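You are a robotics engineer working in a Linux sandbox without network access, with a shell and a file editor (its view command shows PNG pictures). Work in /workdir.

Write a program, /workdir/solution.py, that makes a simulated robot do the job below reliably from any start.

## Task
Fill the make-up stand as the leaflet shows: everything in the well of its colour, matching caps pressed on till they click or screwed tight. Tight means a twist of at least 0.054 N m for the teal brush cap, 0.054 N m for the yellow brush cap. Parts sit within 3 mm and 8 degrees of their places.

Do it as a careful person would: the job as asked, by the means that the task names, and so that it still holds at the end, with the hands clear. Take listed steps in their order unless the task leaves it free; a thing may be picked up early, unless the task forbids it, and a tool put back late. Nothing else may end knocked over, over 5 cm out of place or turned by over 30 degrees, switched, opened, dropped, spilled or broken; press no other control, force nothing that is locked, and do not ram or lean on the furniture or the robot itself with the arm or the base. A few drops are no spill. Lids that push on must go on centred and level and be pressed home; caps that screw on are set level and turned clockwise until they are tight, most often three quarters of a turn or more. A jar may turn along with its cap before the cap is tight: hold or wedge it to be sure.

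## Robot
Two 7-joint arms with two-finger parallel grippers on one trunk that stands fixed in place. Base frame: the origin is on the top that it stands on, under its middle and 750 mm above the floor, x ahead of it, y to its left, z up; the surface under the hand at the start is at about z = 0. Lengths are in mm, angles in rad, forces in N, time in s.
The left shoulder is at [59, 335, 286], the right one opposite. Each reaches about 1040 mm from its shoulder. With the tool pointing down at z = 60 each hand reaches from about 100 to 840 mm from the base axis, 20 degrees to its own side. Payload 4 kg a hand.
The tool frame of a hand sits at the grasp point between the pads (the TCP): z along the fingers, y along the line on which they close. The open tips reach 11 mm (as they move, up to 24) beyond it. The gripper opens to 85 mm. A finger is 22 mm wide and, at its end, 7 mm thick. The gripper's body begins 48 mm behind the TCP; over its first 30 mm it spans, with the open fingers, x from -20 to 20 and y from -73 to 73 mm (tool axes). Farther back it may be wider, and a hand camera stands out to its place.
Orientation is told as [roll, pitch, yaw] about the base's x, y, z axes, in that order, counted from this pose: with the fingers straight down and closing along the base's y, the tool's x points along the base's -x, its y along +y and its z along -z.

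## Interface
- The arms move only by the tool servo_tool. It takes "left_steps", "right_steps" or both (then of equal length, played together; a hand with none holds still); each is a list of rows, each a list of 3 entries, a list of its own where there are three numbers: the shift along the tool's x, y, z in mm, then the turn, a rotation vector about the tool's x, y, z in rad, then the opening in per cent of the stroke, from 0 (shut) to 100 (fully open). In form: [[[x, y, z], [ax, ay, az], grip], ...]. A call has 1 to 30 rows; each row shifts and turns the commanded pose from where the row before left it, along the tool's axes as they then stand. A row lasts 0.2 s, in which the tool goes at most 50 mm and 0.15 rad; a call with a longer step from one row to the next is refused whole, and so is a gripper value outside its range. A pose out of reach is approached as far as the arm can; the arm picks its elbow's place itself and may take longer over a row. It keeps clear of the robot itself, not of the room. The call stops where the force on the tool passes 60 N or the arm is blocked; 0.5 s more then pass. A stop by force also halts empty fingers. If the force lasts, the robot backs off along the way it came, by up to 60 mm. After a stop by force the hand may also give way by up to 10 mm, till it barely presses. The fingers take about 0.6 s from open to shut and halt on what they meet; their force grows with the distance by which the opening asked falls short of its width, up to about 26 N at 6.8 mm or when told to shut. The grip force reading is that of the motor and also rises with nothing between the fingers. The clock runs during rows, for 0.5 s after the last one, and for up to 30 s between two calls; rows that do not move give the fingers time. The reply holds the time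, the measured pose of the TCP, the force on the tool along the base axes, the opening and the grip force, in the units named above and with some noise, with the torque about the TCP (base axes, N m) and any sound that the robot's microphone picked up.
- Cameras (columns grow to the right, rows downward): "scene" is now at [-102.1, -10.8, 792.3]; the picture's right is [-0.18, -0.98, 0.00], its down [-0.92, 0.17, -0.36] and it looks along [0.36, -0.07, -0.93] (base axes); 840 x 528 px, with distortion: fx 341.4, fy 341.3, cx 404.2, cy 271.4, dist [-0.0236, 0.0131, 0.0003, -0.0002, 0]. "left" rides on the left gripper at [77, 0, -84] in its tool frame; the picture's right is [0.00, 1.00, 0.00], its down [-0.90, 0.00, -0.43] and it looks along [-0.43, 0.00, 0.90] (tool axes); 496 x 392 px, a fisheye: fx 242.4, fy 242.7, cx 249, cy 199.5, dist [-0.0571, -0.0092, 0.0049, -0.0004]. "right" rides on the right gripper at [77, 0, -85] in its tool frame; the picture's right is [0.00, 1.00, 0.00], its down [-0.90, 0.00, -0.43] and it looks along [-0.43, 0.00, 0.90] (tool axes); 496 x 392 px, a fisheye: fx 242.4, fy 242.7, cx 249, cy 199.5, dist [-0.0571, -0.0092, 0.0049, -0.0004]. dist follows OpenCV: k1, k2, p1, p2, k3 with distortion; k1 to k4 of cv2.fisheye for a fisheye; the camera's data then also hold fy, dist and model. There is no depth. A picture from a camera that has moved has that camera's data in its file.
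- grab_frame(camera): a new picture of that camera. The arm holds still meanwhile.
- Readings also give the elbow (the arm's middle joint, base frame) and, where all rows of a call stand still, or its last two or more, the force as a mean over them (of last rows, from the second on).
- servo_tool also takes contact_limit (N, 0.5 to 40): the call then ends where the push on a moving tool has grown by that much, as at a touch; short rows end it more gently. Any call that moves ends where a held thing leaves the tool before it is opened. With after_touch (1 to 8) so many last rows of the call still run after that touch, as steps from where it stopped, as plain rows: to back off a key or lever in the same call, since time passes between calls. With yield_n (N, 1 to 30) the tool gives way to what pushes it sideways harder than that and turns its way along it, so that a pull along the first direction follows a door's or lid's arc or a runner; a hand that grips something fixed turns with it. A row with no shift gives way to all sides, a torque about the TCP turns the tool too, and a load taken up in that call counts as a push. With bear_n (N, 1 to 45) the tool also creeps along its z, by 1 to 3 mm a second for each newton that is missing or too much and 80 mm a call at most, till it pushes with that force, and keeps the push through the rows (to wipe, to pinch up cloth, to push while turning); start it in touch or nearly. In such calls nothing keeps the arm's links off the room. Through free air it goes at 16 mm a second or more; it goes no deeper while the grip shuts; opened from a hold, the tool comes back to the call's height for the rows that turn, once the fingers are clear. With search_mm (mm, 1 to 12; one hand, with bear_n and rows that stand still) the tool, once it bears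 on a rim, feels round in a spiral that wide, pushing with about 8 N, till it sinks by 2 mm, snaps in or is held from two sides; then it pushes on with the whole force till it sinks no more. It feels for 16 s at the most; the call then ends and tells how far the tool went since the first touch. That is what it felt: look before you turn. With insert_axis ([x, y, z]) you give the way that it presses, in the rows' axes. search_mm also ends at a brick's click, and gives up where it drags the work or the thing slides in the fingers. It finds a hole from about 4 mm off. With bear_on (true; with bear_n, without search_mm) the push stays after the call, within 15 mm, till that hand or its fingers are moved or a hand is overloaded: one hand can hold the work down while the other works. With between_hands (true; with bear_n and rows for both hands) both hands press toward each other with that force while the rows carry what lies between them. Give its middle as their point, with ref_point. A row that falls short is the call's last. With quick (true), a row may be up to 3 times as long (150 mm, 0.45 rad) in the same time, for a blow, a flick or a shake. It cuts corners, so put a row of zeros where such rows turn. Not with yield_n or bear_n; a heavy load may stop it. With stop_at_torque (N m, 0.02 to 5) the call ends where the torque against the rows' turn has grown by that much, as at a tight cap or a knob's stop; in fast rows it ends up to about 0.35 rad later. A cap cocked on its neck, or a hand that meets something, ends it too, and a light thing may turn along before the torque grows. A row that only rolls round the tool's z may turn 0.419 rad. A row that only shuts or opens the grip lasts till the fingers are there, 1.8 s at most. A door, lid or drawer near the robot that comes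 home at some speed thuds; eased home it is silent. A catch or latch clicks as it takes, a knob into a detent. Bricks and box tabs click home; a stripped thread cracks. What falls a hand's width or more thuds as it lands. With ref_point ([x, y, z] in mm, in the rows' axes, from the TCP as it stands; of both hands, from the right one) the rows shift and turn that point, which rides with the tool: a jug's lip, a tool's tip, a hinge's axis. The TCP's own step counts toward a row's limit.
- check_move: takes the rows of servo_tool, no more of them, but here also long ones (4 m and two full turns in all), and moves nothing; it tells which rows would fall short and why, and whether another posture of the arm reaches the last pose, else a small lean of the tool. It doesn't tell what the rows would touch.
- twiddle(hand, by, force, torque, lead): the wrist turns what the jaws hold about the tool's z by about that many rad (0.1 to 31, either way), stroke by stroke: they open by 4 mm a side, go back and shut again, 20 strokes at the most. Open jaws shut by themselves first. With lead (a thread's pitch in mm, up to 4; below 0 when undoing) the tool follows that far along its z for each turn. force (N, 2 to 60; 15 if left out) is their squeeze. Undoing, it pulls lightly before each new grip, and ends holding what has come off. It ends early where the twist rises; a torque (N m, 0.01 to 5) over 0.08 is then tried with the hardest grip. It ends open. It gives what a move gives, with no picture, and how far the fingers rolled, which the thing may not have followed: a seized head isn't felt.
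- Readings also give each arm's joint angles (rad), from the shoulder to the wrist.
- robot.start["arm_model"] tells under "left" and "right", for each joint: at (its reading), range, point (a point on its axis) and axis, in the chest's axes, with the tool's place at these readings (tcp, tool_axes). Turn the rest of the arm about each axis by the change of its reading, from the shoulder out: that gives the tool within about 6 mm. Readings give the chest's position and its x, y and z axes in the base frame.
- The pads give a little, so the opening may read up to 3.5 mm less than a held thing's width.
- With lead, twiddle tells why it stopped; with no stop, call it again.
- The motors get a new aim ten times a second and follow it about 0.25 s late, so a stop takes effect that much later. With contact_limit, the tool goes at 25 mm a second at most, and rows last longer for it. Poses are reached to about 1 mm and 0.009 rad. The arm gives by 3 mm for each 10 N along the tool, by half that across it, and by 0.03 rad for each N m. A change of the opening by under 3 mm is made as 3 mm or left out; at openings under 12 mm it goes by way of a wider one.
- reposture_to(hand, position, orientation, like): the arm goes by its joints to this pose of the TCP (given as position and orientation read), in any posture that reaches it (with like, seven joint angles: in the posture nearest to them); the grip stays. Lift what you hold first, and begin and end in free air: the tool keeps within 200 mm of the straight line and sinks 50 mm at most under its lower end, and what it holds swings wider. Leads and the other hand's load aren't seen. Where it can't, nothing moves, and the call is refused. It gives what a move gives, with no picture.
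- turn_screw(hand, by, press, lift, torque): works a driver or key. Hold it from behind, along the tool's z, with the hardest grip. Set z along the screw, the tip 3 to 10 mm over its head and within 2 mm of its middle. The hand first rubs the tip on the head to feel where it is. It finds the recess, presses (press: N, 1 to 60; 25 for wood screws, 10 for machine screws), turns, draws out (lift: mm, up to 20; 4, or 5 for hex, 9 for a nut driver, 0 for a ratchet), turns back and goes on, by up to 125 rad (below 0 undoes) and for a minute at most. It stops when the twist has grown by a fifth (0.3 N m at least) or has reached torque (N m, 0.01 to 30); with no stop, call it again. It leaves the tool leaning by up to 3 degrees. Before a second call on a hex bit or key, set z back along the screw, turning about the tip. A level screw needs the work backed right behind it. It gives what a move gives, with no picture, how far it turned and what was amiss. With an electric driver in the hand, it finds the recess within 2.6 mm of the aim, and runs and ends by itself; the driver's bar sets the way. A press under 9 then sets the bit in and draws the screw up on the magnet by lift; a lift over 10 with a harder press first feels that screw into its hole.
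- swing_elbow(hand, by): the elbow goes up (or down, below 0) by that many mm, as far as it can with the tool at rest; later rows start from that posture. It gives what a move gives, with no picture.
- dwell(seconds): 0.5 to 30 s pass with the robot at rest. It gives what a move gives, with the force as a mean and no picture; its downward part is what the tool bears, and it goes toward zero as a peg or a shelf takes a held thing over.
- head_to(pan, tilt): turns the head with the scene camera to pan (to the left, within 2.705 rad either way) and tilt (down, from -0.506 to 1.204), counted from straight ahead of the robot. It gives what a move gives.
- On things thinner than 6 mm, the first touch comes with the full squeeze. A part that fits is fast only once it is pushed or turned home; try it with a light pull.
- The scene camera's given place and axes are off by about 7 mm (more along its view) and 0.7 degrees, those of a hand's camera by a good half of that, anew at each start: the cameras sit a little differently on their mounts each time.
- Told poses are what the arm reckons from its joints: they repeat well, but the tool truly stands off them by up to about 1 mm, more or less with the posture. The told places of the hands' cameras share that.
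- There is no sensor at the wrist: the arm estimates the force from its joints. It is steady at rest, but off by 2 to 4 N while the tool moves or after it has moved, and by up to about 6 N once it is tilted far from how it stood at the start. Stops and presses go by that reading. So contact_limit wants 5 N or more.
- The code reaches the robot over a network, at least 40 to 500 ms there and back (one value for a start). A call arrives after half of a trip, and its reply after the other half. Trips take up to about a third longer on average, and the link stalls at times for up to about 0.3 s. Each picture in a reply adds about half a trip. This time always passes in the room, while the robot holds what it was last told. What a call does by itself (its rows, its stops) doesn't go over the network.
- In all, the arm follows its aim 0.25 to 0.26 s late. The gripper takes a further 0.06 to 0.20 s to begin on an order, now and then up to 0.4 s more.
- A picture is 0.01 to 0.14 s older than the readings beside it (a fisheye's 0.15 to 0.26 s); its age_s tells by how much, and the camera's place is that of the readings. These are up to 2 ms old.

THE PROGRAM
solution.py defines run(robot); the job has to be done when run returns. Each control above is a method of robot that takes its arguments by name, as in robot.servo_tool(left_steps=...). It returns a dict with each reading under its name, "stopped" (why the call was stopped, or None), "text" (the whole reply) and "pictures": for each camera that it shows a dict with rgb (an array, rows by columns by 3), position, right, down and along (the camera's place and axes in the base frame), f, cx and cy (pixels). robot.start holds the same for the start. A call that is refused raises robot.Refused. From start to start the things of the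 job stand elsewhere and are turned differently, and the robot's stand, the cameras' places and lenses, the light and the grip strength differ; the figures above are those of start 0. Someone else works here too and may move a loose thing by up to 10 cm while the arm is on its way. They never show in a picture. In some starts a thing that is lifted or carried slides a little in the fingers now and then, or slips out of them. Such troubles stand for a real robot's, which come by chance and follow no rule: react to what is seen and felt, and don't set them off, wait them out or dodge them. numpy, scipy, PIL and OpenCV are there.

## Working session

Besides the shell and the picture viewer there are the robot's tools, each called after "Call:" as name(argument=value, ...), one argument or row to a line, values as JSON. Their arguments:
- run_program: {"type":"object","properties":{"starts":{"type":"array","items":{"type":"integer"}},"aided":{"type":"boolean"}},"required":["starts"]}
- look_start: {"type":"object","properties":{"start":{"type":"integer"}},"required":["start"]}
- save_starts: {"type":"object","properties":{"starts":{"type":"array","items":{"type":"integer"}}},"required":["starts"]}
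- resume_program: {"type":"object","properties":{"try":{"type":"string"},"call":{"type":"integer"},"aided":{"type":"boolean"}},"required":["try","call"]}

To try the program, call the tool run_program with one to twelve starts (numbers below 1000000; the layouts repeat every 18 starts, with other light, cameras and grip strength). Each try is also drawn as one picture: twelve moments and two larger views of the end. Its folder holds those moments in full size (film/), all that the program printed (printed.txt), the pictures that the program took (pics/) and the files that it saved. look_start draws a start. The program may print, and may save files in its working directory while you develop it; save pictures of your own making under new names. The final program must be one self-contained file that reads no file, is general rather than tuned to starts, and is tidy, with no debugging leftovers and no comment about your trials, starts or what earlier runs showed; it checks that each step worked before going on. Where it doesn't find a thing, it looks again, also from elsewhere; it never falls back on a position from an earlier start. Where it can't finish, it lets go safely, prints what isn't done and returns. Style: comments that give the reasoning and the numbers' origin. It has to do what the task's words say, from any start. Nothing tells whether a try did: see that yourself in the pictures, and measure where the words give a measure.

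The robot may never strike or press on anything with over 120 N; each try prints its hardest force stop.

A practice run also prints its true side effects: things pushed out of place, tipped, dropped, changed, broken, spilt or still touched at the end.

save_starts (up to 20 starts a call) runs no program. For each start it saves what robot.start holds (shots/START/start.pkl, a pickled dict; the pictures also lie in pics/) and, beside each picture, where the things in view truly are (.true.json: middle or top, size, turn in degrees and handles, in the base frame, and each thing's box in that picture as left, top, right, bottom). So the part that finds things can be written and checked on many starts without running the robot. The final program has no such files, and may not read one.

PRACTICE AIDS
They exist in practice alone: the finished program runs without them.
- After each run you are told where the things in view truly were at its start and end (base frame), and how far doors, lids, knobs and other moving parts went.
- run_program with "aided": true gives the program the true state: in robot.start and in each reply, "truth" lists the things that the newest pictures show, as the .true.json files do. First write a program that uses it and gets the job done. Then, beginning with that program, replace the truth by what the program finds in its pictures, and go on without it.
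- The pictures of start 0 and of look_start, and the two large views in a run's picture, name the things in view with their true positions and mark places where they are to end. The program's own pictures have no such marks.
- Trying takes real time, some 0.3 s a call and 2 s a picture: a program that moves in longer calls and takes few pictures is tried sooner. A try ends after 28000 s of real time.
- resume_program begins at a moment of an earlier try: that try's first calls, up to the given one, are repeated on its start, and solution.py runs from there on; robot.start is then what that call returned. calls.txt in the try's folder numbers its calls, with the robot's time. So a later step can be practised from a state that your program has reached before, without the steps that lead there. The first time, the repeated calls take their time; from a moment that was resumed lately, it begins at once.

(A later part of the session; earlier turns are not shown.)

View /workdir/tmp/o.png

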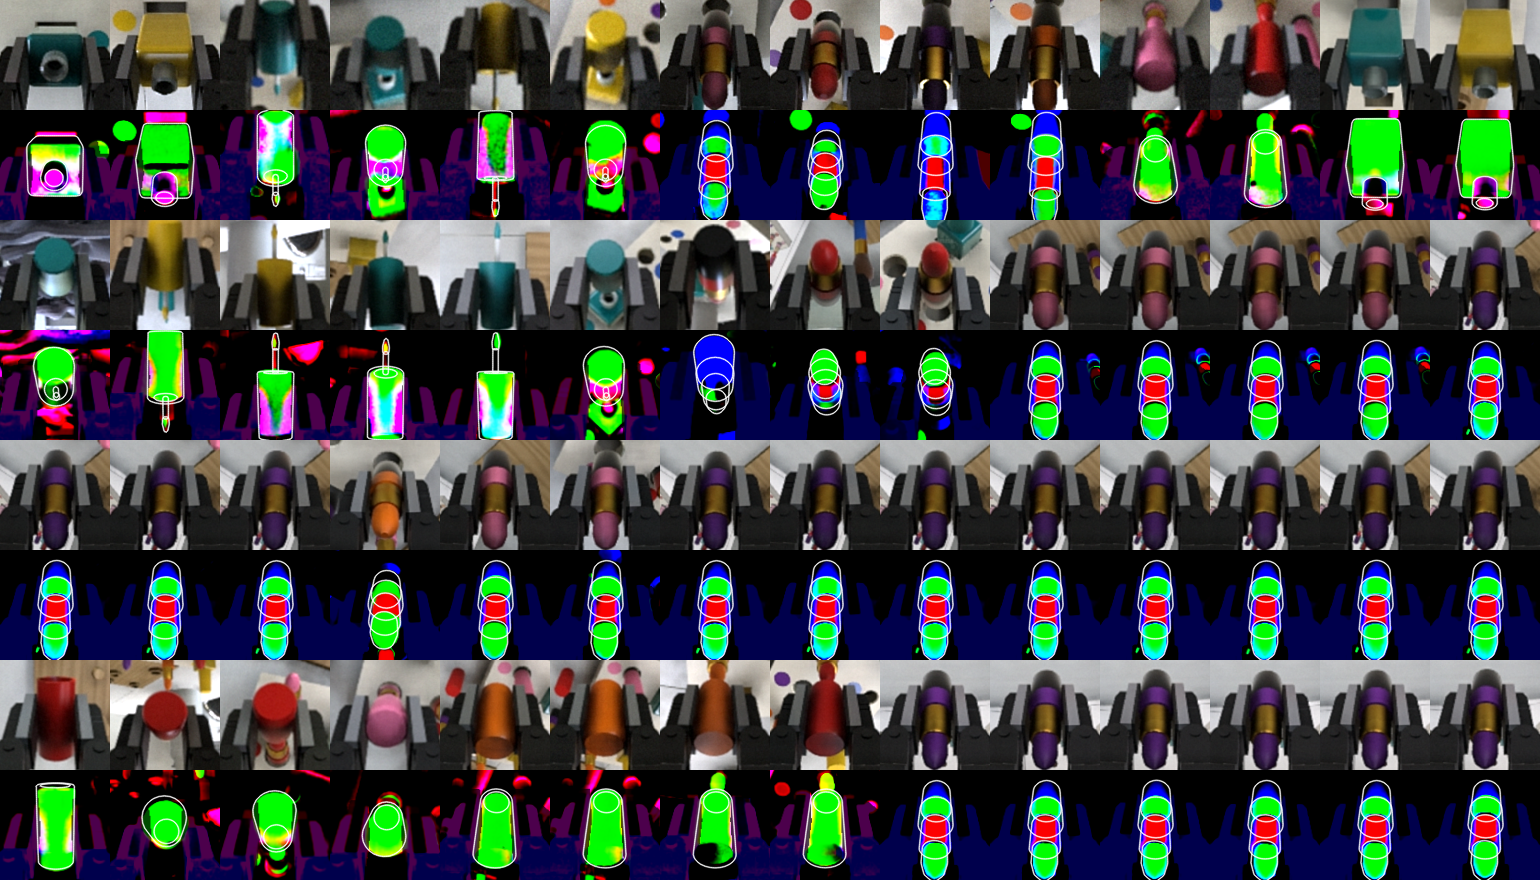

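```bash
cd /workdir && cat build.sh && wc -l src/* && cat src/a_kin.py src/b_things.py
```

```text
#!/bin/bash
# build.sh [dev [extra files]]
cd /workdir
{ cat src/a_kin.py; for f in src/[b-z]_*.py; do echo; echo; tail -n +2 $f; done; } > tmp/built.py
if [ "$1" = dev ]; then shift; cat tmp/built.py tmp/devwrap.py "$@" > solution.py; else cp tmp/built.py solution.py; fi
python3 -m py_compile solution.py && wc -l solution.py
   191 src/a_kin.py
   133 src/b_things.py
   301 src/c_view.py
   221 src/d_find.py
   155 src/e_scene.py
   315 src/f_arm.py
   281 src/g_plan.py
   294 src/h_look.py
   316 src/i_job.py
  2207 total
import re
from collections import Counter, namedtuple
from contextlib import suppress
from dataclasses import dataclass
from functools import lru_cache
from heapq import heapify, heappop, heappush
from itertools import combinations, product

import cv2
import numpy as np
from scipy.optimize import least_squares
from scipy.spatial.distance import cdist
from scipy.spatial.transform import Rotation

HANDS = ("left", "right")
EX, EY, EZ = np.eye(3)
TOOL_DOWN = np.diag([-1.0, 1.0, -1.0])      # the tool's axes at roll = pitch = yaw = 0


class Hitch(Exception):
    """A step did not go as planned. The hands go clear, and the step is tried again after a new look."""


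class Moved(Hitch):
    """Something isn't where it was thought to be."""


class NoWay(Hitch):
    """An arm can't get somewhere, and hasn't set out."""


# ---------------------------------------------------------------------------------------------
# Geometry. A pose is a 4 x 4 matrix, in mm.
# ---------------------------------------------------------------------------------------------

def norm(v):
    return np.linalg.norm(v, axis=-1)


def unit(v):
    v = np.asarray(v, float)
    return v / np.maximum(norm(v), 1e-9)[..., None]


def turn(vector):
    return Rotation.from_rotvec(vector).as_matrix()


def turn_of(matrix):
    return Rotation.from_matrix(matrix).as_rotvec()


def pose(axes=np.eye(3), at=(0, 0, 0)):
    result = np.eye(4)
    result[:3, :3], result[:3, 3] = axes, at
    return result


def inverse(frame):
    return pose(frame[:3, :3].T, -frame[:3, :3].T @ frame[:3, 3])


def apply(frame, points):
    """Points moved by a pose, or by each of a stack of poses."""
    place = frame[:, None, :3, 3] if frame.ndim == 3 else frame[:3, 3]
    return np.asarray(points, float) @ np.swapaxes(frame[..., :3, :3], -1, -2) + place


def shifted(frame, by):
    return pose(frame[:3, :3], frame[:3, 3] + by)


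def flat_pose(x, y, z, yaw):
    return pose(turn(yaw * EZ), (x, y, z))


def yaw_of(frame):
    return np.arctan2(frame[1, 0], frame[0, 0])


def heading(angle):
    return np.array([np.cos(angle), np.sin(angle), 0.0])


def axes_from(z, y):
    """Right-handed axes with this z and, as nearly as may be, this y."""
    z = unit(z)
    x = unit(np.cross(y, z))
    return np.column_stack([x, np.cross(z, x), z])


def angle_between(a, b):
    return np.arccos(np.clip(unit(a) @ unit(b), -1, 1))


def between(a, b, share):
    """The pose that lies this share of the way from a to b."""
    twist = turn_of(a[:3, :3].T @ b[:3, :3])
    return pose(a[:3, :3] @ turn(share * twist), a[:3, 3] + share * (b[:3, 3] - a[:3, 3]))


def apart(a, b):
    """Distance (mm) and angle (rad) between two poses."""
    return norm(a[:3, 3] - b[:3, 3]), norm(turn_of(a[:3, :3].T @ b[:3, :3]))


# ---------------------------------------------------------------------------------------------
# The arms' kinematics, from robot.start["arm_model"]
# ---------------------------------------------------------------------------------------------

class Chain:
    def __init__(self, model, chest):
        self.at = np.array(model["at"])
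        self.low, self.high = np.array(model["range"]).T
        self.points = apply(chest, model["point"])
        self.axes = unit(np.array(model["axis"]) @ chest[:3, :3].T)
        self.tool = chest @ pose(np.array(model["tool_axes"]).T, model["tcp"])
        self.twists = np.zeros((7, 4, 4))
        self.twists[:, :3, :3] = np.cross(np.eye(3), self.axes[:, None])
        self.twists[:, :3, 3] = np.cross(self.points, self.axes)
        # With all joints at zero the arm stands straight up and its axes are z, y, z, y, z, y, z:
        # a ball joint, a hinge and a ball joint, which can be solved in closed form.
        tool, points, axes = (v[0] for v in self.forward(np.zeros(7)))
        self.signs = np.sign([axes[i, 1 if i % 2 else 2] for i in range(7)])
        self.shoulder = np.array([*points[0, :2], points[1, 2]])
        self.upper, self.fore, self.hand = np.diff([*points[1::2, 2], tool[2, 3]])
        self.tool_at_zero = tool[:3, :3]

    def forward(self, joints):
        """Tool poses, and points on and directions of all axes, for a batch of postures."""
        frame, points, axes = np.eye(4), [], []
        for angle, twist, point, axis in zip((np.atleast_2d(joints) - self.at).T[..., None, None],
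                                             self.twists, self.points, self.axes):
            frame = frame @ (np.eye(4) + np.sin(angle) * twist + (1 - np.cos(angle)) * (twist @ twist))
            points.append(frame[:, :3, :3] @ point + frame[:, :3, 3])
            axes.append(frame[:, :3, :3] @ axis)
        return frame @ self.tool, np.stack(points, 1), np.stack(axes, 1)

    def jacobian(self, joints):
        """Tool poses and their derivatives by the joints (m and rad)."""
        tool, points, axes = self.forward(joints)
        linear = np.cross(axes, tool[:, None, :3, 3] - points) / 1000
        return tool, np.concatenate([linear, axes], 2).transpose(0, 2, 1)

    def follow(self, joints, goal, rounds=3):
        """The postures that reach near goals with the least turning, as the servo picks them."""
        joints = np.atleast_2d(joints).astype(float)
        for _ in range(rounds):
            tool, jac = self.jacobian(joints)
            error = np.hstack([(goal[..., :3, 3] - tool[:, :3, 3]) / 1000,
                               turn_of(goal[..., :3, :3] @ tool[:, :3, :3].transpose(0, 2, 1))])
            back = jac.transpose(0, 2, 1)
            joints += (back @ np.linalg.solve(jac @ back + 1e-5 * np.eye(6), error[..., None]))[..., 0]
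        return joints

    def agility(self, joints):
        """The least tool motion (m or rad) that one rad of joint motion can give: 0 where the arm locks."""
        jac = self.jacobian(joints)[1]
        return np.sqrt(abs(np.linalg.eigvalsh(jac @ jac.transpose(0, 2, 1))[:, 0]))

    def slack(self, joints):
        """How far (rad) the nearest joint is from its stop."""
        return np.minimum(joints - self.low, self.high - joints).min(-1)

    def postures(self, goal):
        """Postures for a tool pose, with the elbow up to 75 degrees to either side of straight up."""
        reach = goal[:3, 3] - self.hand * goal[:3, 2] - self.shoulder
        span = norm(reach)
        bend = (span ** 2 - self.upper ** 2 - self.fore ** 2) / (2 * self.upper * self.fore)
        if not np.cos(self.high[3]) < bend < 0.95:
            return np.zeros((0, 7))
        ahead = reach / span
        side = unit(np.cross(EZ, ahead))
        swing = np.radians(np.arange(-75, 76, 15))[:, None]
        out = np.cos(swing) * np.cross(ahead, side) + np.sin(swing) * side
        along = (span ** 2 + self.upper ** 2 - self.fore ** 2) / (2 * span * self.upper)
        upper, hinge = along * ahead + np.sqrt(1 - along ** 2) * out, np.cross(out, ahead)
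        shoulder = np.stack([np.cross(hinge, upper), hinge, upper], 2)
        elbow = np.arccos(bend)
        wrist = (shoulder @ turn(elbow * EY)).transpose(0, 2, 1) @ goal[:3, :3] @ self.tool_at_zero.T

        def ball(m):
            angles = np.column_stack([np.arctan2(m[:, 1, 2], m[:, 0, 2]),
                                      np.arccos(np.clip(m[:, 2, 2], -1, 1)),
                                      np.arctan2(m[:, 2, 1], -m[:, 2, 0])])
            return angles, angles * (1, -1, 1) + (np.pi, 0, np.pi)

        joints = np.vstack([np.column_stack([a, np.full(len(a), elbow), b])
                            for a in ball(shoulder) for b in ball(wrist)])
        joints = (joints * self.signs + np.pi) % (2 * np.pi) - np.pi
        return joints[self.slack(joints) > 0]
from a_kin import *
# ---------------------------------------------------------------------------------------------
# The things. Their sizes are measured in calibrated close-ups. A part's frame has its origin in
# the middle of its foot (of a cap: of its mouth) and z toward the end that is up in the stand.
# ---------------------------------------------------------------------------------------------

def round_piece(paint, *rings, at=(0, 0)):
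    """A convex piece through rings of (height, radius), as (paint, corner points)."""
    angles = np.arange(24) * np.pi / 12
    return paint, np.array([(at[0] + r * np.cos(a), at[1] + r * np.sin(a), z)
                            for z, r in rings for a in angles])


def box_piece(paint, half, height, rounding=0.0):
    """A box on the plane z = 0, with rounded edges if asked."""
    size = np.array([*half, height / 2])
    steps = np.array(list(np.ndindex(2, 2, 2)))
    corner = size - rounding + rounding * unit(steps[1:] if rounding else steps[:1])
    return paint, ((2 * steps - 1)[:, None] * corner).reshape(-1, 3) + size * EZ


# "own" stands for the part's colour.
SHAPES = {
    "nail polish": [box_piece("own", (14, 14), 38, 2.5), round_piece("white", (38, 6), (50, 6)),
                    round_piece("hole", (50.01, 4))],
    "brush cap": [round_piece("own", (0, 10), (36, 9)), round_piece("hole", (-0.01, 6.5)),
                  round_piece("white", (-13, 1.5), (-0.02, 1.5)),
                  round_piece("own", (-22, 1), (-17, 2), (-13, 1.7))],
    "lipstick": [round_piece("black", (0, 8), (2, 9), (22, 9)), round_piece("own metal", (22, 9.5), (36, 9.5)),
                 round_piece("gold", (36, 7.5), (54, 7.5)),
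                 round_piece("own", (54, 6), (63, 6), (69, 4.5), (72, 2))],
    "lipstick cap": [round_piece("own", (0, 10), (44, 10)), round_piece("hole", (-0.01, 8))],
    "blusher brush": [round_piece("own", (0, 7), (64, 7)), round_piece("gold", (64, 7), (80, 7)),
                      round_piece("hair", (80, 7), (100, 12), (108, 10), (114, 3))],
}
LYING_SLOPE = {"brush cap": 0.03, "blusher brush": -0.05}        # rad by which a lying part's top end dips
STAND_TOP, STAND_HALF = 30.0, (105, 60)
# For each colour: what goes into its well, the well's middle and the middle of the dot beside it.
WELLS = {
    "teal": ("nail polish", (-56, 34), (-85, 34)),
    "yellow": ("nail polish", (56, 34), (85, 34)),
    "pink": ("lipstick", (-75, -22.4), (-75, -45.25)),
    "red": ("lipstick", (-25, -22.4), (-25, -45.25)),
    "purple": ("lipstick", (25, -22.4), (25, -45.25)),
    "orange": ("lipstick", (75, -22.4), (75, -45.25)),
    "blue": ("blusher brush", (0, 41.2), (0, 21)),
}
DOT_RADIUS = 8.25
STEPS = ("nail polish", "brush cap", "lipstick", "lipstick cap", "blusher brush")       # the leaflet's order
HOSTS = {"brush cap": "nail polish", "lipstick cap": "lipstick"}
# The height of a part's frame in the stand, found by touch. A brush cap's is before it is screwed down.
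SEATS = {"nail polish": 14.0, "brush cap": 58.0, "lipstick": 14.0, "lipstick cap": 50.0, "blusher brush": 14.0}
# From where to where the pads may press: on the thick, firm pieces, never on the stick or the hair.
GRIP_ZONES = {"nail polish": (2, 36), "brush cap": (0, 36), "lipstick": (2, 36), "lipstick cap": (0, 44),
              "blusher brush": (0, 80)}
BOARD_TOP, BOARD_HALF = 8.0, (110, 100)
# The sockets and pegs on each hand's board: x, y, radius, top.
FITTINGS = {
    "left": [(0, 62, 15, 18), (0, 0, 15, 18), (-75, 62, 15, 18), (-75, -62, 15, 18), (75, -30, 14, 32)],
    "right": [(34.5, 62, 13, 34), (-55.5, 0, 13, 34), (34.5, 0, 6.5, 16), (34.5, -62, 6.5, 16),
              (-55.5, 62, 6.5, 16), (-55.5, -62, 6.5, 16)],
}
LEAFLET_HALF, LEAFLET_HEIGHT, LEAFLET_SLOPE = 210, 302, np.radians(62)      # an A3 card that leans back


class Thing:
    """Something made of convex pieces, with a pose. The lowest `sunk` mm of it are out of sight."""

    def __init__(self, name, pieces, frame=None, colour=None):
        self.name, self.pieces, self.frame, self.colour, self.sunk = name, pieces, frame, colour, None
        corners = np.vstack([points for _, points in pieces])
        self.low, self.high = corners.min(0), corners.max(0)

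    def middle(self, frame=None):
        return apply(self.frame if frame is None else frame, (self.low + self.high) / 2)


class Part(Thing):
    def __init__(self, colour, kind):
        super().__init__(f"{colour} {kind}",
                         [(paint.replace("own", colour), points) for paint, points in SHAPES[kind]])
        self.colour, self.kind = colour, kind
        self.square = kind == "nail polish"
        self.last_seen = None
        self.pointing = 0.0     # the evidence so far that its ends are not the other way round
        self.turned = 0.0       # rad by which it has been screwed on
        body = next(points for paint, points in self.pieces if colour in paint)
        self.core, self.radius = body.mean(0), body[:, 0].max()     # of its thick, coloured piece

    def standing(self, x, y, floor, yaw=0.0):
        """Its pose on end. A brush cap can only stand on its top."""
        if self.kind == "brush cap":
            return pose(turn(np.pi * EY), (x, y, floor + self.high[2]))
        return flat_pose(x, y, floor, yaw)

    def reversed(self, frame):
        """The pose with the core in the same place and the ends swapped."""
        return frame @ pose(turn(np.pi * EX), 2 * self.core)

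    def lying(self, x, y, floor, yaw):
        """Its pose on its side, with the core over (x, y) and the top toward yaw."""
        axes = turn(yaw * EZ) @ turn((np.pi / 2 + LYING_SLOPE.get(self.kind, 0)) * EY)
        return pose(axes, (x, y, floor + self.radius) - axes @ self.core)


def make_stand():
    pieces = [box_piece("plain", STAND_HALF, STAND_TOP)]
    for colour, (_, _, dot) in WELLS.items():
        pieces.append(round_piece(colour, (STAND_TOP + 0.2, DOT_RADIUS), at=dot))
    return Thing("stand", pieces)


def finger_tip(width):
    """How far the tips reach beyond the TCP: the fingers swing on links of 57.5 mm."""
    return np.sqrt(57.5 ** 2 - (width / 2 - 5.7) ** 2) - 33


def hand_blocks(width):
    """The gripper as tapered blocks in the tool frame: (spacing of test points, 2 x 2 x 2 corners)."""
    def block(spacing, *ends):      # an end is (half width in x, y from, y to, z)
        return spacing, np.array([[[(x, y, z) for x in (-half, half)] for y in (a, b)] for half, a, b, z in ends])

    pad, tip = width / 2, finger_tip(width)
    finger = [block(6, (11, pad, pad + 7.5, tip), (11, pad, pad + 7.5, tip - 37.5)),
              block(10, (7, pad + 7, pad + 13, tip - 6), (13.5, pad + 2, pad + 31, tip - 50)),
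              block(14, (19.5, pad + 2, pad + 13, tip - 40), (19.5, 7, 21, -77)),
              block(14, (11, pad + 19, pad + 31, tip - 48), (11, 52, 66, -62 - 0.3 * width))]
    palm = block(14, (16, -22, 22, -48), (20, -50, 50, -95))
    return finger + [(spacing, corners * (1, -1, 1)) for spacing, corners in finger] + [palm]


def make_hand(frame, width):
    return Thing("hand", [("plain", corners.reshape(8, 3)) for _, corners in hand_blocks(width)], frame)
```

```bash
cd /workdir && cat src/c_view.py
```

```text
from b_things import *
# ---------------------------------------------------------------------------------------------
# Pictures
# ---------------------------------------------------------------------------------------------

# Hue (degrees) and saturation, each with its spread, as measured in white-balanced pictures.
PAINTS = {
    "teal": (176, 18, 0.58, 0.17), "blue": (222, 5, 0.77, 0.12), "purple": (278, 12, 0.62, 0.13),
    "pink": (339, 7, 0.46, 0.10), "red": (1, 4.5, 0.78, 0.17), "orange": (23, 3, 0.88, 0.11),
    "yellow": (47.5, 3, 0.81, 0.13), "gold": (35, 3.5, 0.82, 0.09), "hair": (20, 3, 0.40, 0.09),
    "wood": (34, 3, 0.43, 0.11), "grey": (0, 1e4, 0.0, 0.10),
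}


def ramp(value, low, high):
    return np.clip((value - low) / (high - low), 0, 1)


def sample(image, pixels, outside=0.0):
    """Bilinear look-up at pixels of any shape."""
    flat = np.asarray(pixels, np.float32).reshape(-1, 2)
    rows = np.resize(flat, (len(flat) // 1024 + 1, 1024, 2))
    found = cv2.remap(image, rows, None, cv2.INTER_LINEAR, borderValue=outside)
    return found.reshape((-1,) + image.shape[2:])[:len(flat)].reshape(np.shape(pixels)[:-1] + image.shape[2:])


class View:
    """A picture with its camera. `doubt` is how far (mm) things may be from where it shows them."""

    def __init__(self, picture, mount, doubt):
        self.lens, self.doubt = picture, doubt
        self.told = pose(axes_from(picture["along"], picture["down"]), picture["position"])
        self.frame = self.told @ mount
        rgb = picture["rgb"].astype(np.float32)
        smooth = cv2.GaussianBlur(rgb, (0, 0), 0.8)
        # The table, the stand and the wall are grey or white and fill most of any picture.
        bright = smooth.max(2)
        white = np.median(smooth[(smooth.min(2) >= 0.7 * bright) & (bright >= np.median(bright))], 0)
        self.rgb = rgb / white
        self.hsv = cv2.cvtColor(smooth / white, cv2.COLOR_RGB2HSV)
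        self.usable = np.ones(bright.shape, np.uint8)
        if picture["model"] == "fisheye":       # black outside a circle as wide as the picture
            rows, columns = np.indices(bright.shape)
            self.usable[np.hypot(columns - picture["cx"], rows - picture["cy"]) > 0.485 * bright.shape[1]] = 0
        self.paints = self.classify()

    def classify(self):
        """For each paint, how likely each pixel shows it. Dark pixels tell little, being noisy."""
        hue, saturation, value = cv2.split(self.hsv)
        chroma, noise = value * saturation, 0.02
        logs = []
        for mean_hue, hue_spread, mean_saturation, saturation_spread in PAINTS.values():
            off = np.radians((hue - mean_hue + 180) % 360 - 180)
            logs.append(-0.5 * ((chroma * off) ** 2 / (noise ** 2 + (chroma * (hue_spread / 57.3)) ** 2)
                                + (chroma - value * mean_saturation) ** 2
                                / (noise ** 2 + (value * saturation_spread) ** 2)))
        odds = np.exp(logs - np.max(logs, 0))
        odds[-2:] *= 2                          # most of a picture is board or table
        odds[:-2] *= ramp(chroma, 0.04, 0.09)
        paints = dict(zip(PAINTS, odds / (odds.sum(0) + 1e-3)))
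        paints["gold"] = paints["gold"] + paints["yellow"]      # its highlights
        paints["orange"] = paints["orange"] + paints["hair"] * ramp(saturation, 0.44, 0.54)     # paled by glare
        for colour, mirroring_wood in (("purple", "pink"), ("pink", "red"), ("red", "red"), ("orange", "red")):
            paints[colour + " metal"] = np.minimum(paints[colour] + paints[mirroring_wood], 1)
        paints["black"] = ramp(-value, -0.42, -0.25) * ramp(-chroma, -0.22, -0.14)
        paints["white"] = paints["grey"] * ramp(value, 0.3, 0.5)
        closed = cv2.morphologyEx(value, cv2.MORPH_CLOSE, np.ones((21, 21), np.uint8))
        paints["hole"] = ramp(1 - value / (closed + 0.02), 0.2, 0.5)
        darkest = value * (1 - saturation)
        paints["ink"] = ramp(1 - darkest / (cv2.dilate(darkest, np.ones((15, 15), np.uint8)) + 0.05), 0.1, 0.6)
        paints["dark"] = ramp(-value, -0.6, -0.4) * ramp(-chroma, -0.16, -0.1)
        return paints

    def project(self, points):
        x, y, z = np.moveaxis((np.asarray(points, float) - self.frame[:3, 3]) @ self.frame[:3, :3], -1, 0)
        k = self.lens["dist"]
        if self.lens["model"] == "fisheye":
            radius = np.hypot(x, y) + 1e-9
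            angle = np.minimum(np.arctan2(radius, z), 1.6)
            square = angle ** 2
            scale = angle * (1 + square * (k[0] + square * (k[1] + square * (k[2] + square * k[3])))) / radius
            x, y = x * scale, y * scale
        else:
            x, y = x / np.maximum(z, 1), y / np.maximum(z, 1)
            square = x * x + y * y
            scale = 1 + square * (k[0] + square * (k[1] + square * k[4])) + 2 * (k[2] * y + k[3] * x)
            x, y = x * scale + k[3] * square, y * scale + k[2] * square
        return np.stack([self.lens["f"] * x + self.lens["cx"], self.lens["fy"] * y + self.lens["cy"]], -1)

    def scale(self, point):
        """Pixels to the mm at this point."""
        return self.lens["f"] / norm(point - self.frame[:3, 3])

    def shows(self, points):
        return sample(self.usable, self.project(points)) > 0

    def rim(self, points):
        """Points about 2 px apart round the outline of a convex piece, and its direction there."""
        rays = points - self.frame[:3, 3]
        local = rays @ axes_from(unit(rays).mean(0), self.frame[:3, 1])
        plane = self.lens["f"] * local[:, :2] / np.maximum(local[:, 2:], 1)
        hull = cv2.convexHull(plane.astype(np.float32), returnPoints=False)[:, 0]
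        hull = np.append(hull, hull[0])
        way = np.append(0, np.cumsum(norm(np.diff(plane[hull], axis=0)) + 1e-9))
        count = int(np.clip(way[-1] / 2, 12, 160))
        side, share = np.divmod(np.interp((np.arange(count) + 0.5) * way[-1] / count, way, np.arange(len(way))), 1)
        start, end = points[hull[side.astype(int)]], points[hull[side.astype(int) + 1]]
        return start + share[:, None] * (end - start), unit(end - start)

    def fill(self, image, rim, value):
        cv2.fillPoly(image, [np.rint(self.project(rim) * 16).astype(np.int32)], value, shift=4)

    def rims(self, thing, frame):
        """(paint, outline, direction) of a thing's pieces, the farthest first. They are stacked along z."""
        eye = apply(inverse(frame), self.frame[:3, 3])[2]
        result = []
        for paint, points in sorted(thing.pieces, key=lambda piece: min(eye - piece[1][:, 2].min(),
                                                                        piece[1][:, 2].max() - eye)):
            if thing.sunk is not None:
                if points[:, 2].max() <= thing.sunk:
                    continue
                points = np.maximum(points, (-np.inf, -np.inf, thing.sunk))
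            result.append((paint, *self.rim(apply(frame, points))))
        return result

    def open_to(self, point, others):
        """The usable pixels, less those of the others that are nearer than this point."""
        hidden = np.zeros_like(self.usable)
        for other in others:
            if point is None or self.scale(other.middle()) > self.scale(point):
                for _, rim, _ in self.rims(other, other.frame):
                    self.fill(hidden, rim, 1)
        return self.usable & (1 - cv2.dilate(hidden, np.ones((3, 3), np.uint8)))

    def match(self, thing, frame, mask):
        """Areas (mm2) of a thing at this pose: of its own colour, of its other paints and of a strip round it.

        Each is given twice: what has that paint in the picture (the strip: the own colour), and all that is in sight.
        """
        rims = self.rims(thing, frame)
        labels = np.zeros_like(mask)
        for number, (_, rim, _) in enumerate(rims, 1):
            self.fill(labels, rim, number)
        x, y, w, h = cv2.boundingRect(labels)
        box = np.s_[max(y - 4, 0):y + h + 4, max(x - 4, 0):x + w + 4]
        inner, outer = (cv2.dilate(labels[box], np.ones((n, n), np.uint8)) > 0 for n in (3, 9))
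        areas = np.zeros((3, 2))
        strip = self.paints[thing.colour][box][outer & ~inner & (mask[box] > 0)]
        areas[2] = strip.sum(), strip.size
        labels = labels[box] * mask[box]
        for number, (paint, _, _) in enumerate(rims, 1):
            seen = self.paints[paint][box][labels == number]
            right = seen.sum() * (0.3 if paint == "white" else 1)       # the table is white too
            areas[int(paint != thing.colour)] += right, seen.size
        return areas / self.scale(thing.middle(frame)) ** 2

    def outline(self, thing, frame, mask):
        """For each piece, what is in sight of its outline: (paint, points, pixels, outward normals)."""
        covered = 1 - mask
        for paint, rim, direction in reversed(self.rims(thing, frame)):
            pixels = self.project(rim)
            normal = unit(self.project(rim + 0.1 * direction) - pixels)[:, ::-1] * (1, -1)
            free = sample(covered, pixels[:, None] + normal[:, None] * [[-2], [0], [1]], 1).max(1) == 0
            self.fill(covered, rim, 1)
            if free.any():
                yield paint, rim[free], pixels[free], normal[free]

    def sharpness(self, points, normals):
        """How clear an edge (0 to 1) runs through each of these points, square to its normal in the picture."""
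        image = cv2.GaussianBlur(np.sqrt(self.rgb + 0.05), (0, 0), 0.7)
        pixels, inner = self.project(points), cv2.erode(self.usable, np.ones((3, 3), np.uint8))[..., None]
        dx, dy = (sample(inner * cv2.Sobel(image, -1, *order, scale=1 / 8), pixels) for order in ((1, 0), (0, 1)))
        x, y = normals[:, :1], normals[:, 1:]
        step = np.maximum(norm(dx * x + dy * y) - norm(dx * y - dy * x), 0)
        return step / (step + 0.04)

    def edges(self, thing, frame, mask, reach):
        """Outline points (in the thing's frame), the edges found within `reach` px of them, and normals."""
        steps = np.arange(-reach - 2, reach + 2.1, 0.5)
        found = [(np.zeros((0, 3)), np.zeros((0, 2)), np.zeros((0, 2)))]
        for paint, rim, pixels, normal in self.outline(thing, frame, mask):
            if paint in ("plain", "hole"):
                continue
            along = normal[:, ::-1] * (-1, 1)
            lines = pixels[:, None] + normal[:, None] * steps[:, None]
            rgb = np.mean([sample(self.rgb, lines + s * along[:, None]) for s in (-1, 0, 1)], 0)
            if paint not in ("black", "white"):         # shadows change the brightness, so go by the colour
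                rgb -= 0.75 * rgb.mean(2, keepdims=True)
            inside = sample(self.paints[paint], lines)
            change = norm(rgb[:, 2:] - rgb[:, :-2])
            worth = change[:, 3:-3] * np.maximum(inside[:, :-8] - inside[:, 8:], 0)
            best = np.argmax(worth * np.exp(-0.5 * (steps[4:-4] / reach) ** 2), 1)
            rows, near = np.arange(len(best))[:, None], best[:, None] + np.arange(7)
            weight = np.maximum(change[rows, near] - 0.5 * change[rows, near].max(1, keepdims=True), 1e-9)
            offset = (weight * steps[near + 1]).sum(1) / weight.sum(1)
            good = worth[rows[:, 0], best] > 0.02
            found.append((apply(inverse(frame), rim[good]), (pixels + normal * offset[:, None])[good], normal[good]))
        return [np.vstack(column) for column in zip(*found)]


def nudged(frame, step, about):
    """The pose shifted by step[:3] and turned by step[3:] about a point."""
    spin = turn(step[3:6])
    return pose(spin @ frame[:3, :3], about + step[:3] + spin @ (frame[:3, 3] - about))


def fit(thing, frame, views, masks, prior, reaches=(6, 4, 2.5, 2)):
    """Move a thing until its outlines lie on the edges in the views.

    prior(frame) tells how far a pose is from what else is known, in standard deviations. Each view
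    may be shifted by its doubt, and blur may swell its outlines by a fraction of a pixel.
    """
    probes = np.diag([0.01] * 3 + [1e-4] * 3)
    for reach in reaches:
        matches = [(view, *view.edges(thing, frame, mask, reach)) for view, mask in zip(views, masks)]
        matches = [m for m in matches if len(m[1]) >= 8]
        if not matches:
            break
        about = thing.middle(frame)

        def misfit(trial):
            return np.concatenate([((view.project(apply(trial, points)) - edge) * normal).sum(1)
                                   for view, points, edge, normal in matches] + [prior(trial)])

        error = misfit(frame)
        slopes = np.zeros((len(error), 6 + 3 * len(matches)))
        for i, probe in enumerate(probes):
            slopes[:, i] = (misfit(nudged(frame, probe, about)) - error) / probe[i]
        count, leeway = 0, [10.0] * 3 + [0.3] * 3
        for i, (view, _, _, normal) in enumerate(matches):
            slopes[count:count + len(normal), 6 + 3 * i:9 + 3 * i] = np.column_stack([normal, np.ones(len(normal))])
            leeway += [view.doubt * view.scale(about)] * 2 + [0.6]
            count += len(normal)
        step, weight = np.zeros(len(leeway)), np.ones(len(error))
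        for tolerance in (reach, reach / 2, reach / 4, reach / 4):      # stray edges lose their say
            weight[:count] = 2.0 / (1 + ((error + slopes @ step)[:count] / tolerance) ** 2)
            weighted = slopes.T * weight
            step = -np.linalg.solve(weighted @ slopes + np.diag(np.power(leeway, -2.0)), weighted @ error)
        frame = nudged(frame, step, about)
    return frame


def no_prior(_):
    return np.zeros(0)


def find_stand(view):
    """The stand's rough pose from its coloured dots, or None. Parts in it may hide some of them."""
    cell = 2.0
    grid = np.stack(np.meshgrid(np.arange(-40, 640, cell), np.arange(-440, 440, cell), STAND_TOP, indexing="ij"), -1)
    pixels = view.project(grid[:, :, 0])
    spread = np.hypot(*np.mgrid[-7:8, -7:8]) * cell
    disc, ring = (k / k.sum() for k in (spread < DOT_RADIUS - 1, abs(spread - DOT_RADIUS - 4) < 1.5))
    around = cv2.filter2D(sample(view.paints["white"], pixels), -1, ring)
    dots = {colour: cv2.dilate(cv2.filter2D(sample(view.paints[colour], pixels), -1, disc) * around, np.ones((3, 3)))
            for colour in WELLS}
    edge = int(100 / cell)
    rows, columns = np.array(around.shape) - 2 * edge
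    best, frame = 1.8, None                     # better than two whole dots could be by chance
    for yaw in np.radians(np.arange(0, 360, 2)):
        total = 0
        for colour, (_, _, dot) in WELLS.items():
            i, j = np.rint(turn(yaw * EZ)[:2, :2] @ dot / cell).astype(int) + edge
            total = total + dots[colour][i:i + rows, j:j + columns]
        _, score, _, (j, i) = cv2.minMaxLoc(cv2.blur(total, (3, 3)))
        if score > best:
            best, frame = score, flat_pose(*grid[i + edge, j + edge, 0, :2], 0, yaw)
    return frame


def solve_mount(views, stand):
    """How a hand camera sits off its told place, from views of the stand; and the worst misfit (mm).

    Turning the hand moves the stand's seeming place round a circle as wide as the camera's error.
    The arm's own error, which differs a little from view to view, is solved along with it.
    """
    edges = []
    for view in views:
        view.frame = view.told
        frame = find_stand(view)
        if frame is None:
            return np.eye(4), np.inf
        frame = fit(stand, frame, [view], [view.usable], no_prior)
        edges.append(view.edges(stand, frame, view.usable, 2))

    def misfit(x):
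        mount, place = pose(turn(x[3:6] / 1000), x[:3]), flat_pose(x[6], x[7], 0, x[8])
        errors = [x[:3] / 4, x[3:6] / 5]        # the mount is within some mm and mrad of the told one
        for view, (points, edge, normal), slip in zip(views, edges, x[9:].reshape(-1, 6)):
            view.frame = view.told @ mount @ pose(turn(slip[3:] * 0.001), slip[:3] * 0.25)
            error = ((view.project(apply(place, points)) - edge) * normal).sum(1)
            errors += [(error - error.mean()) / 0.4, slip]
        return np.concatenate(errors)

    start = np.zeros(9 + 6 * len(views))
    start[6:9] = *frame[:2, 3], yaw_of(frame)
    x = least_squares(misfit, start).x
    mount = pose(turn(x[3:6] / 1000), x[:3])
    for view in views:
        view.frame = view.told @ mount
    return mount, 0.25 * abs(x[9:]).max()
```

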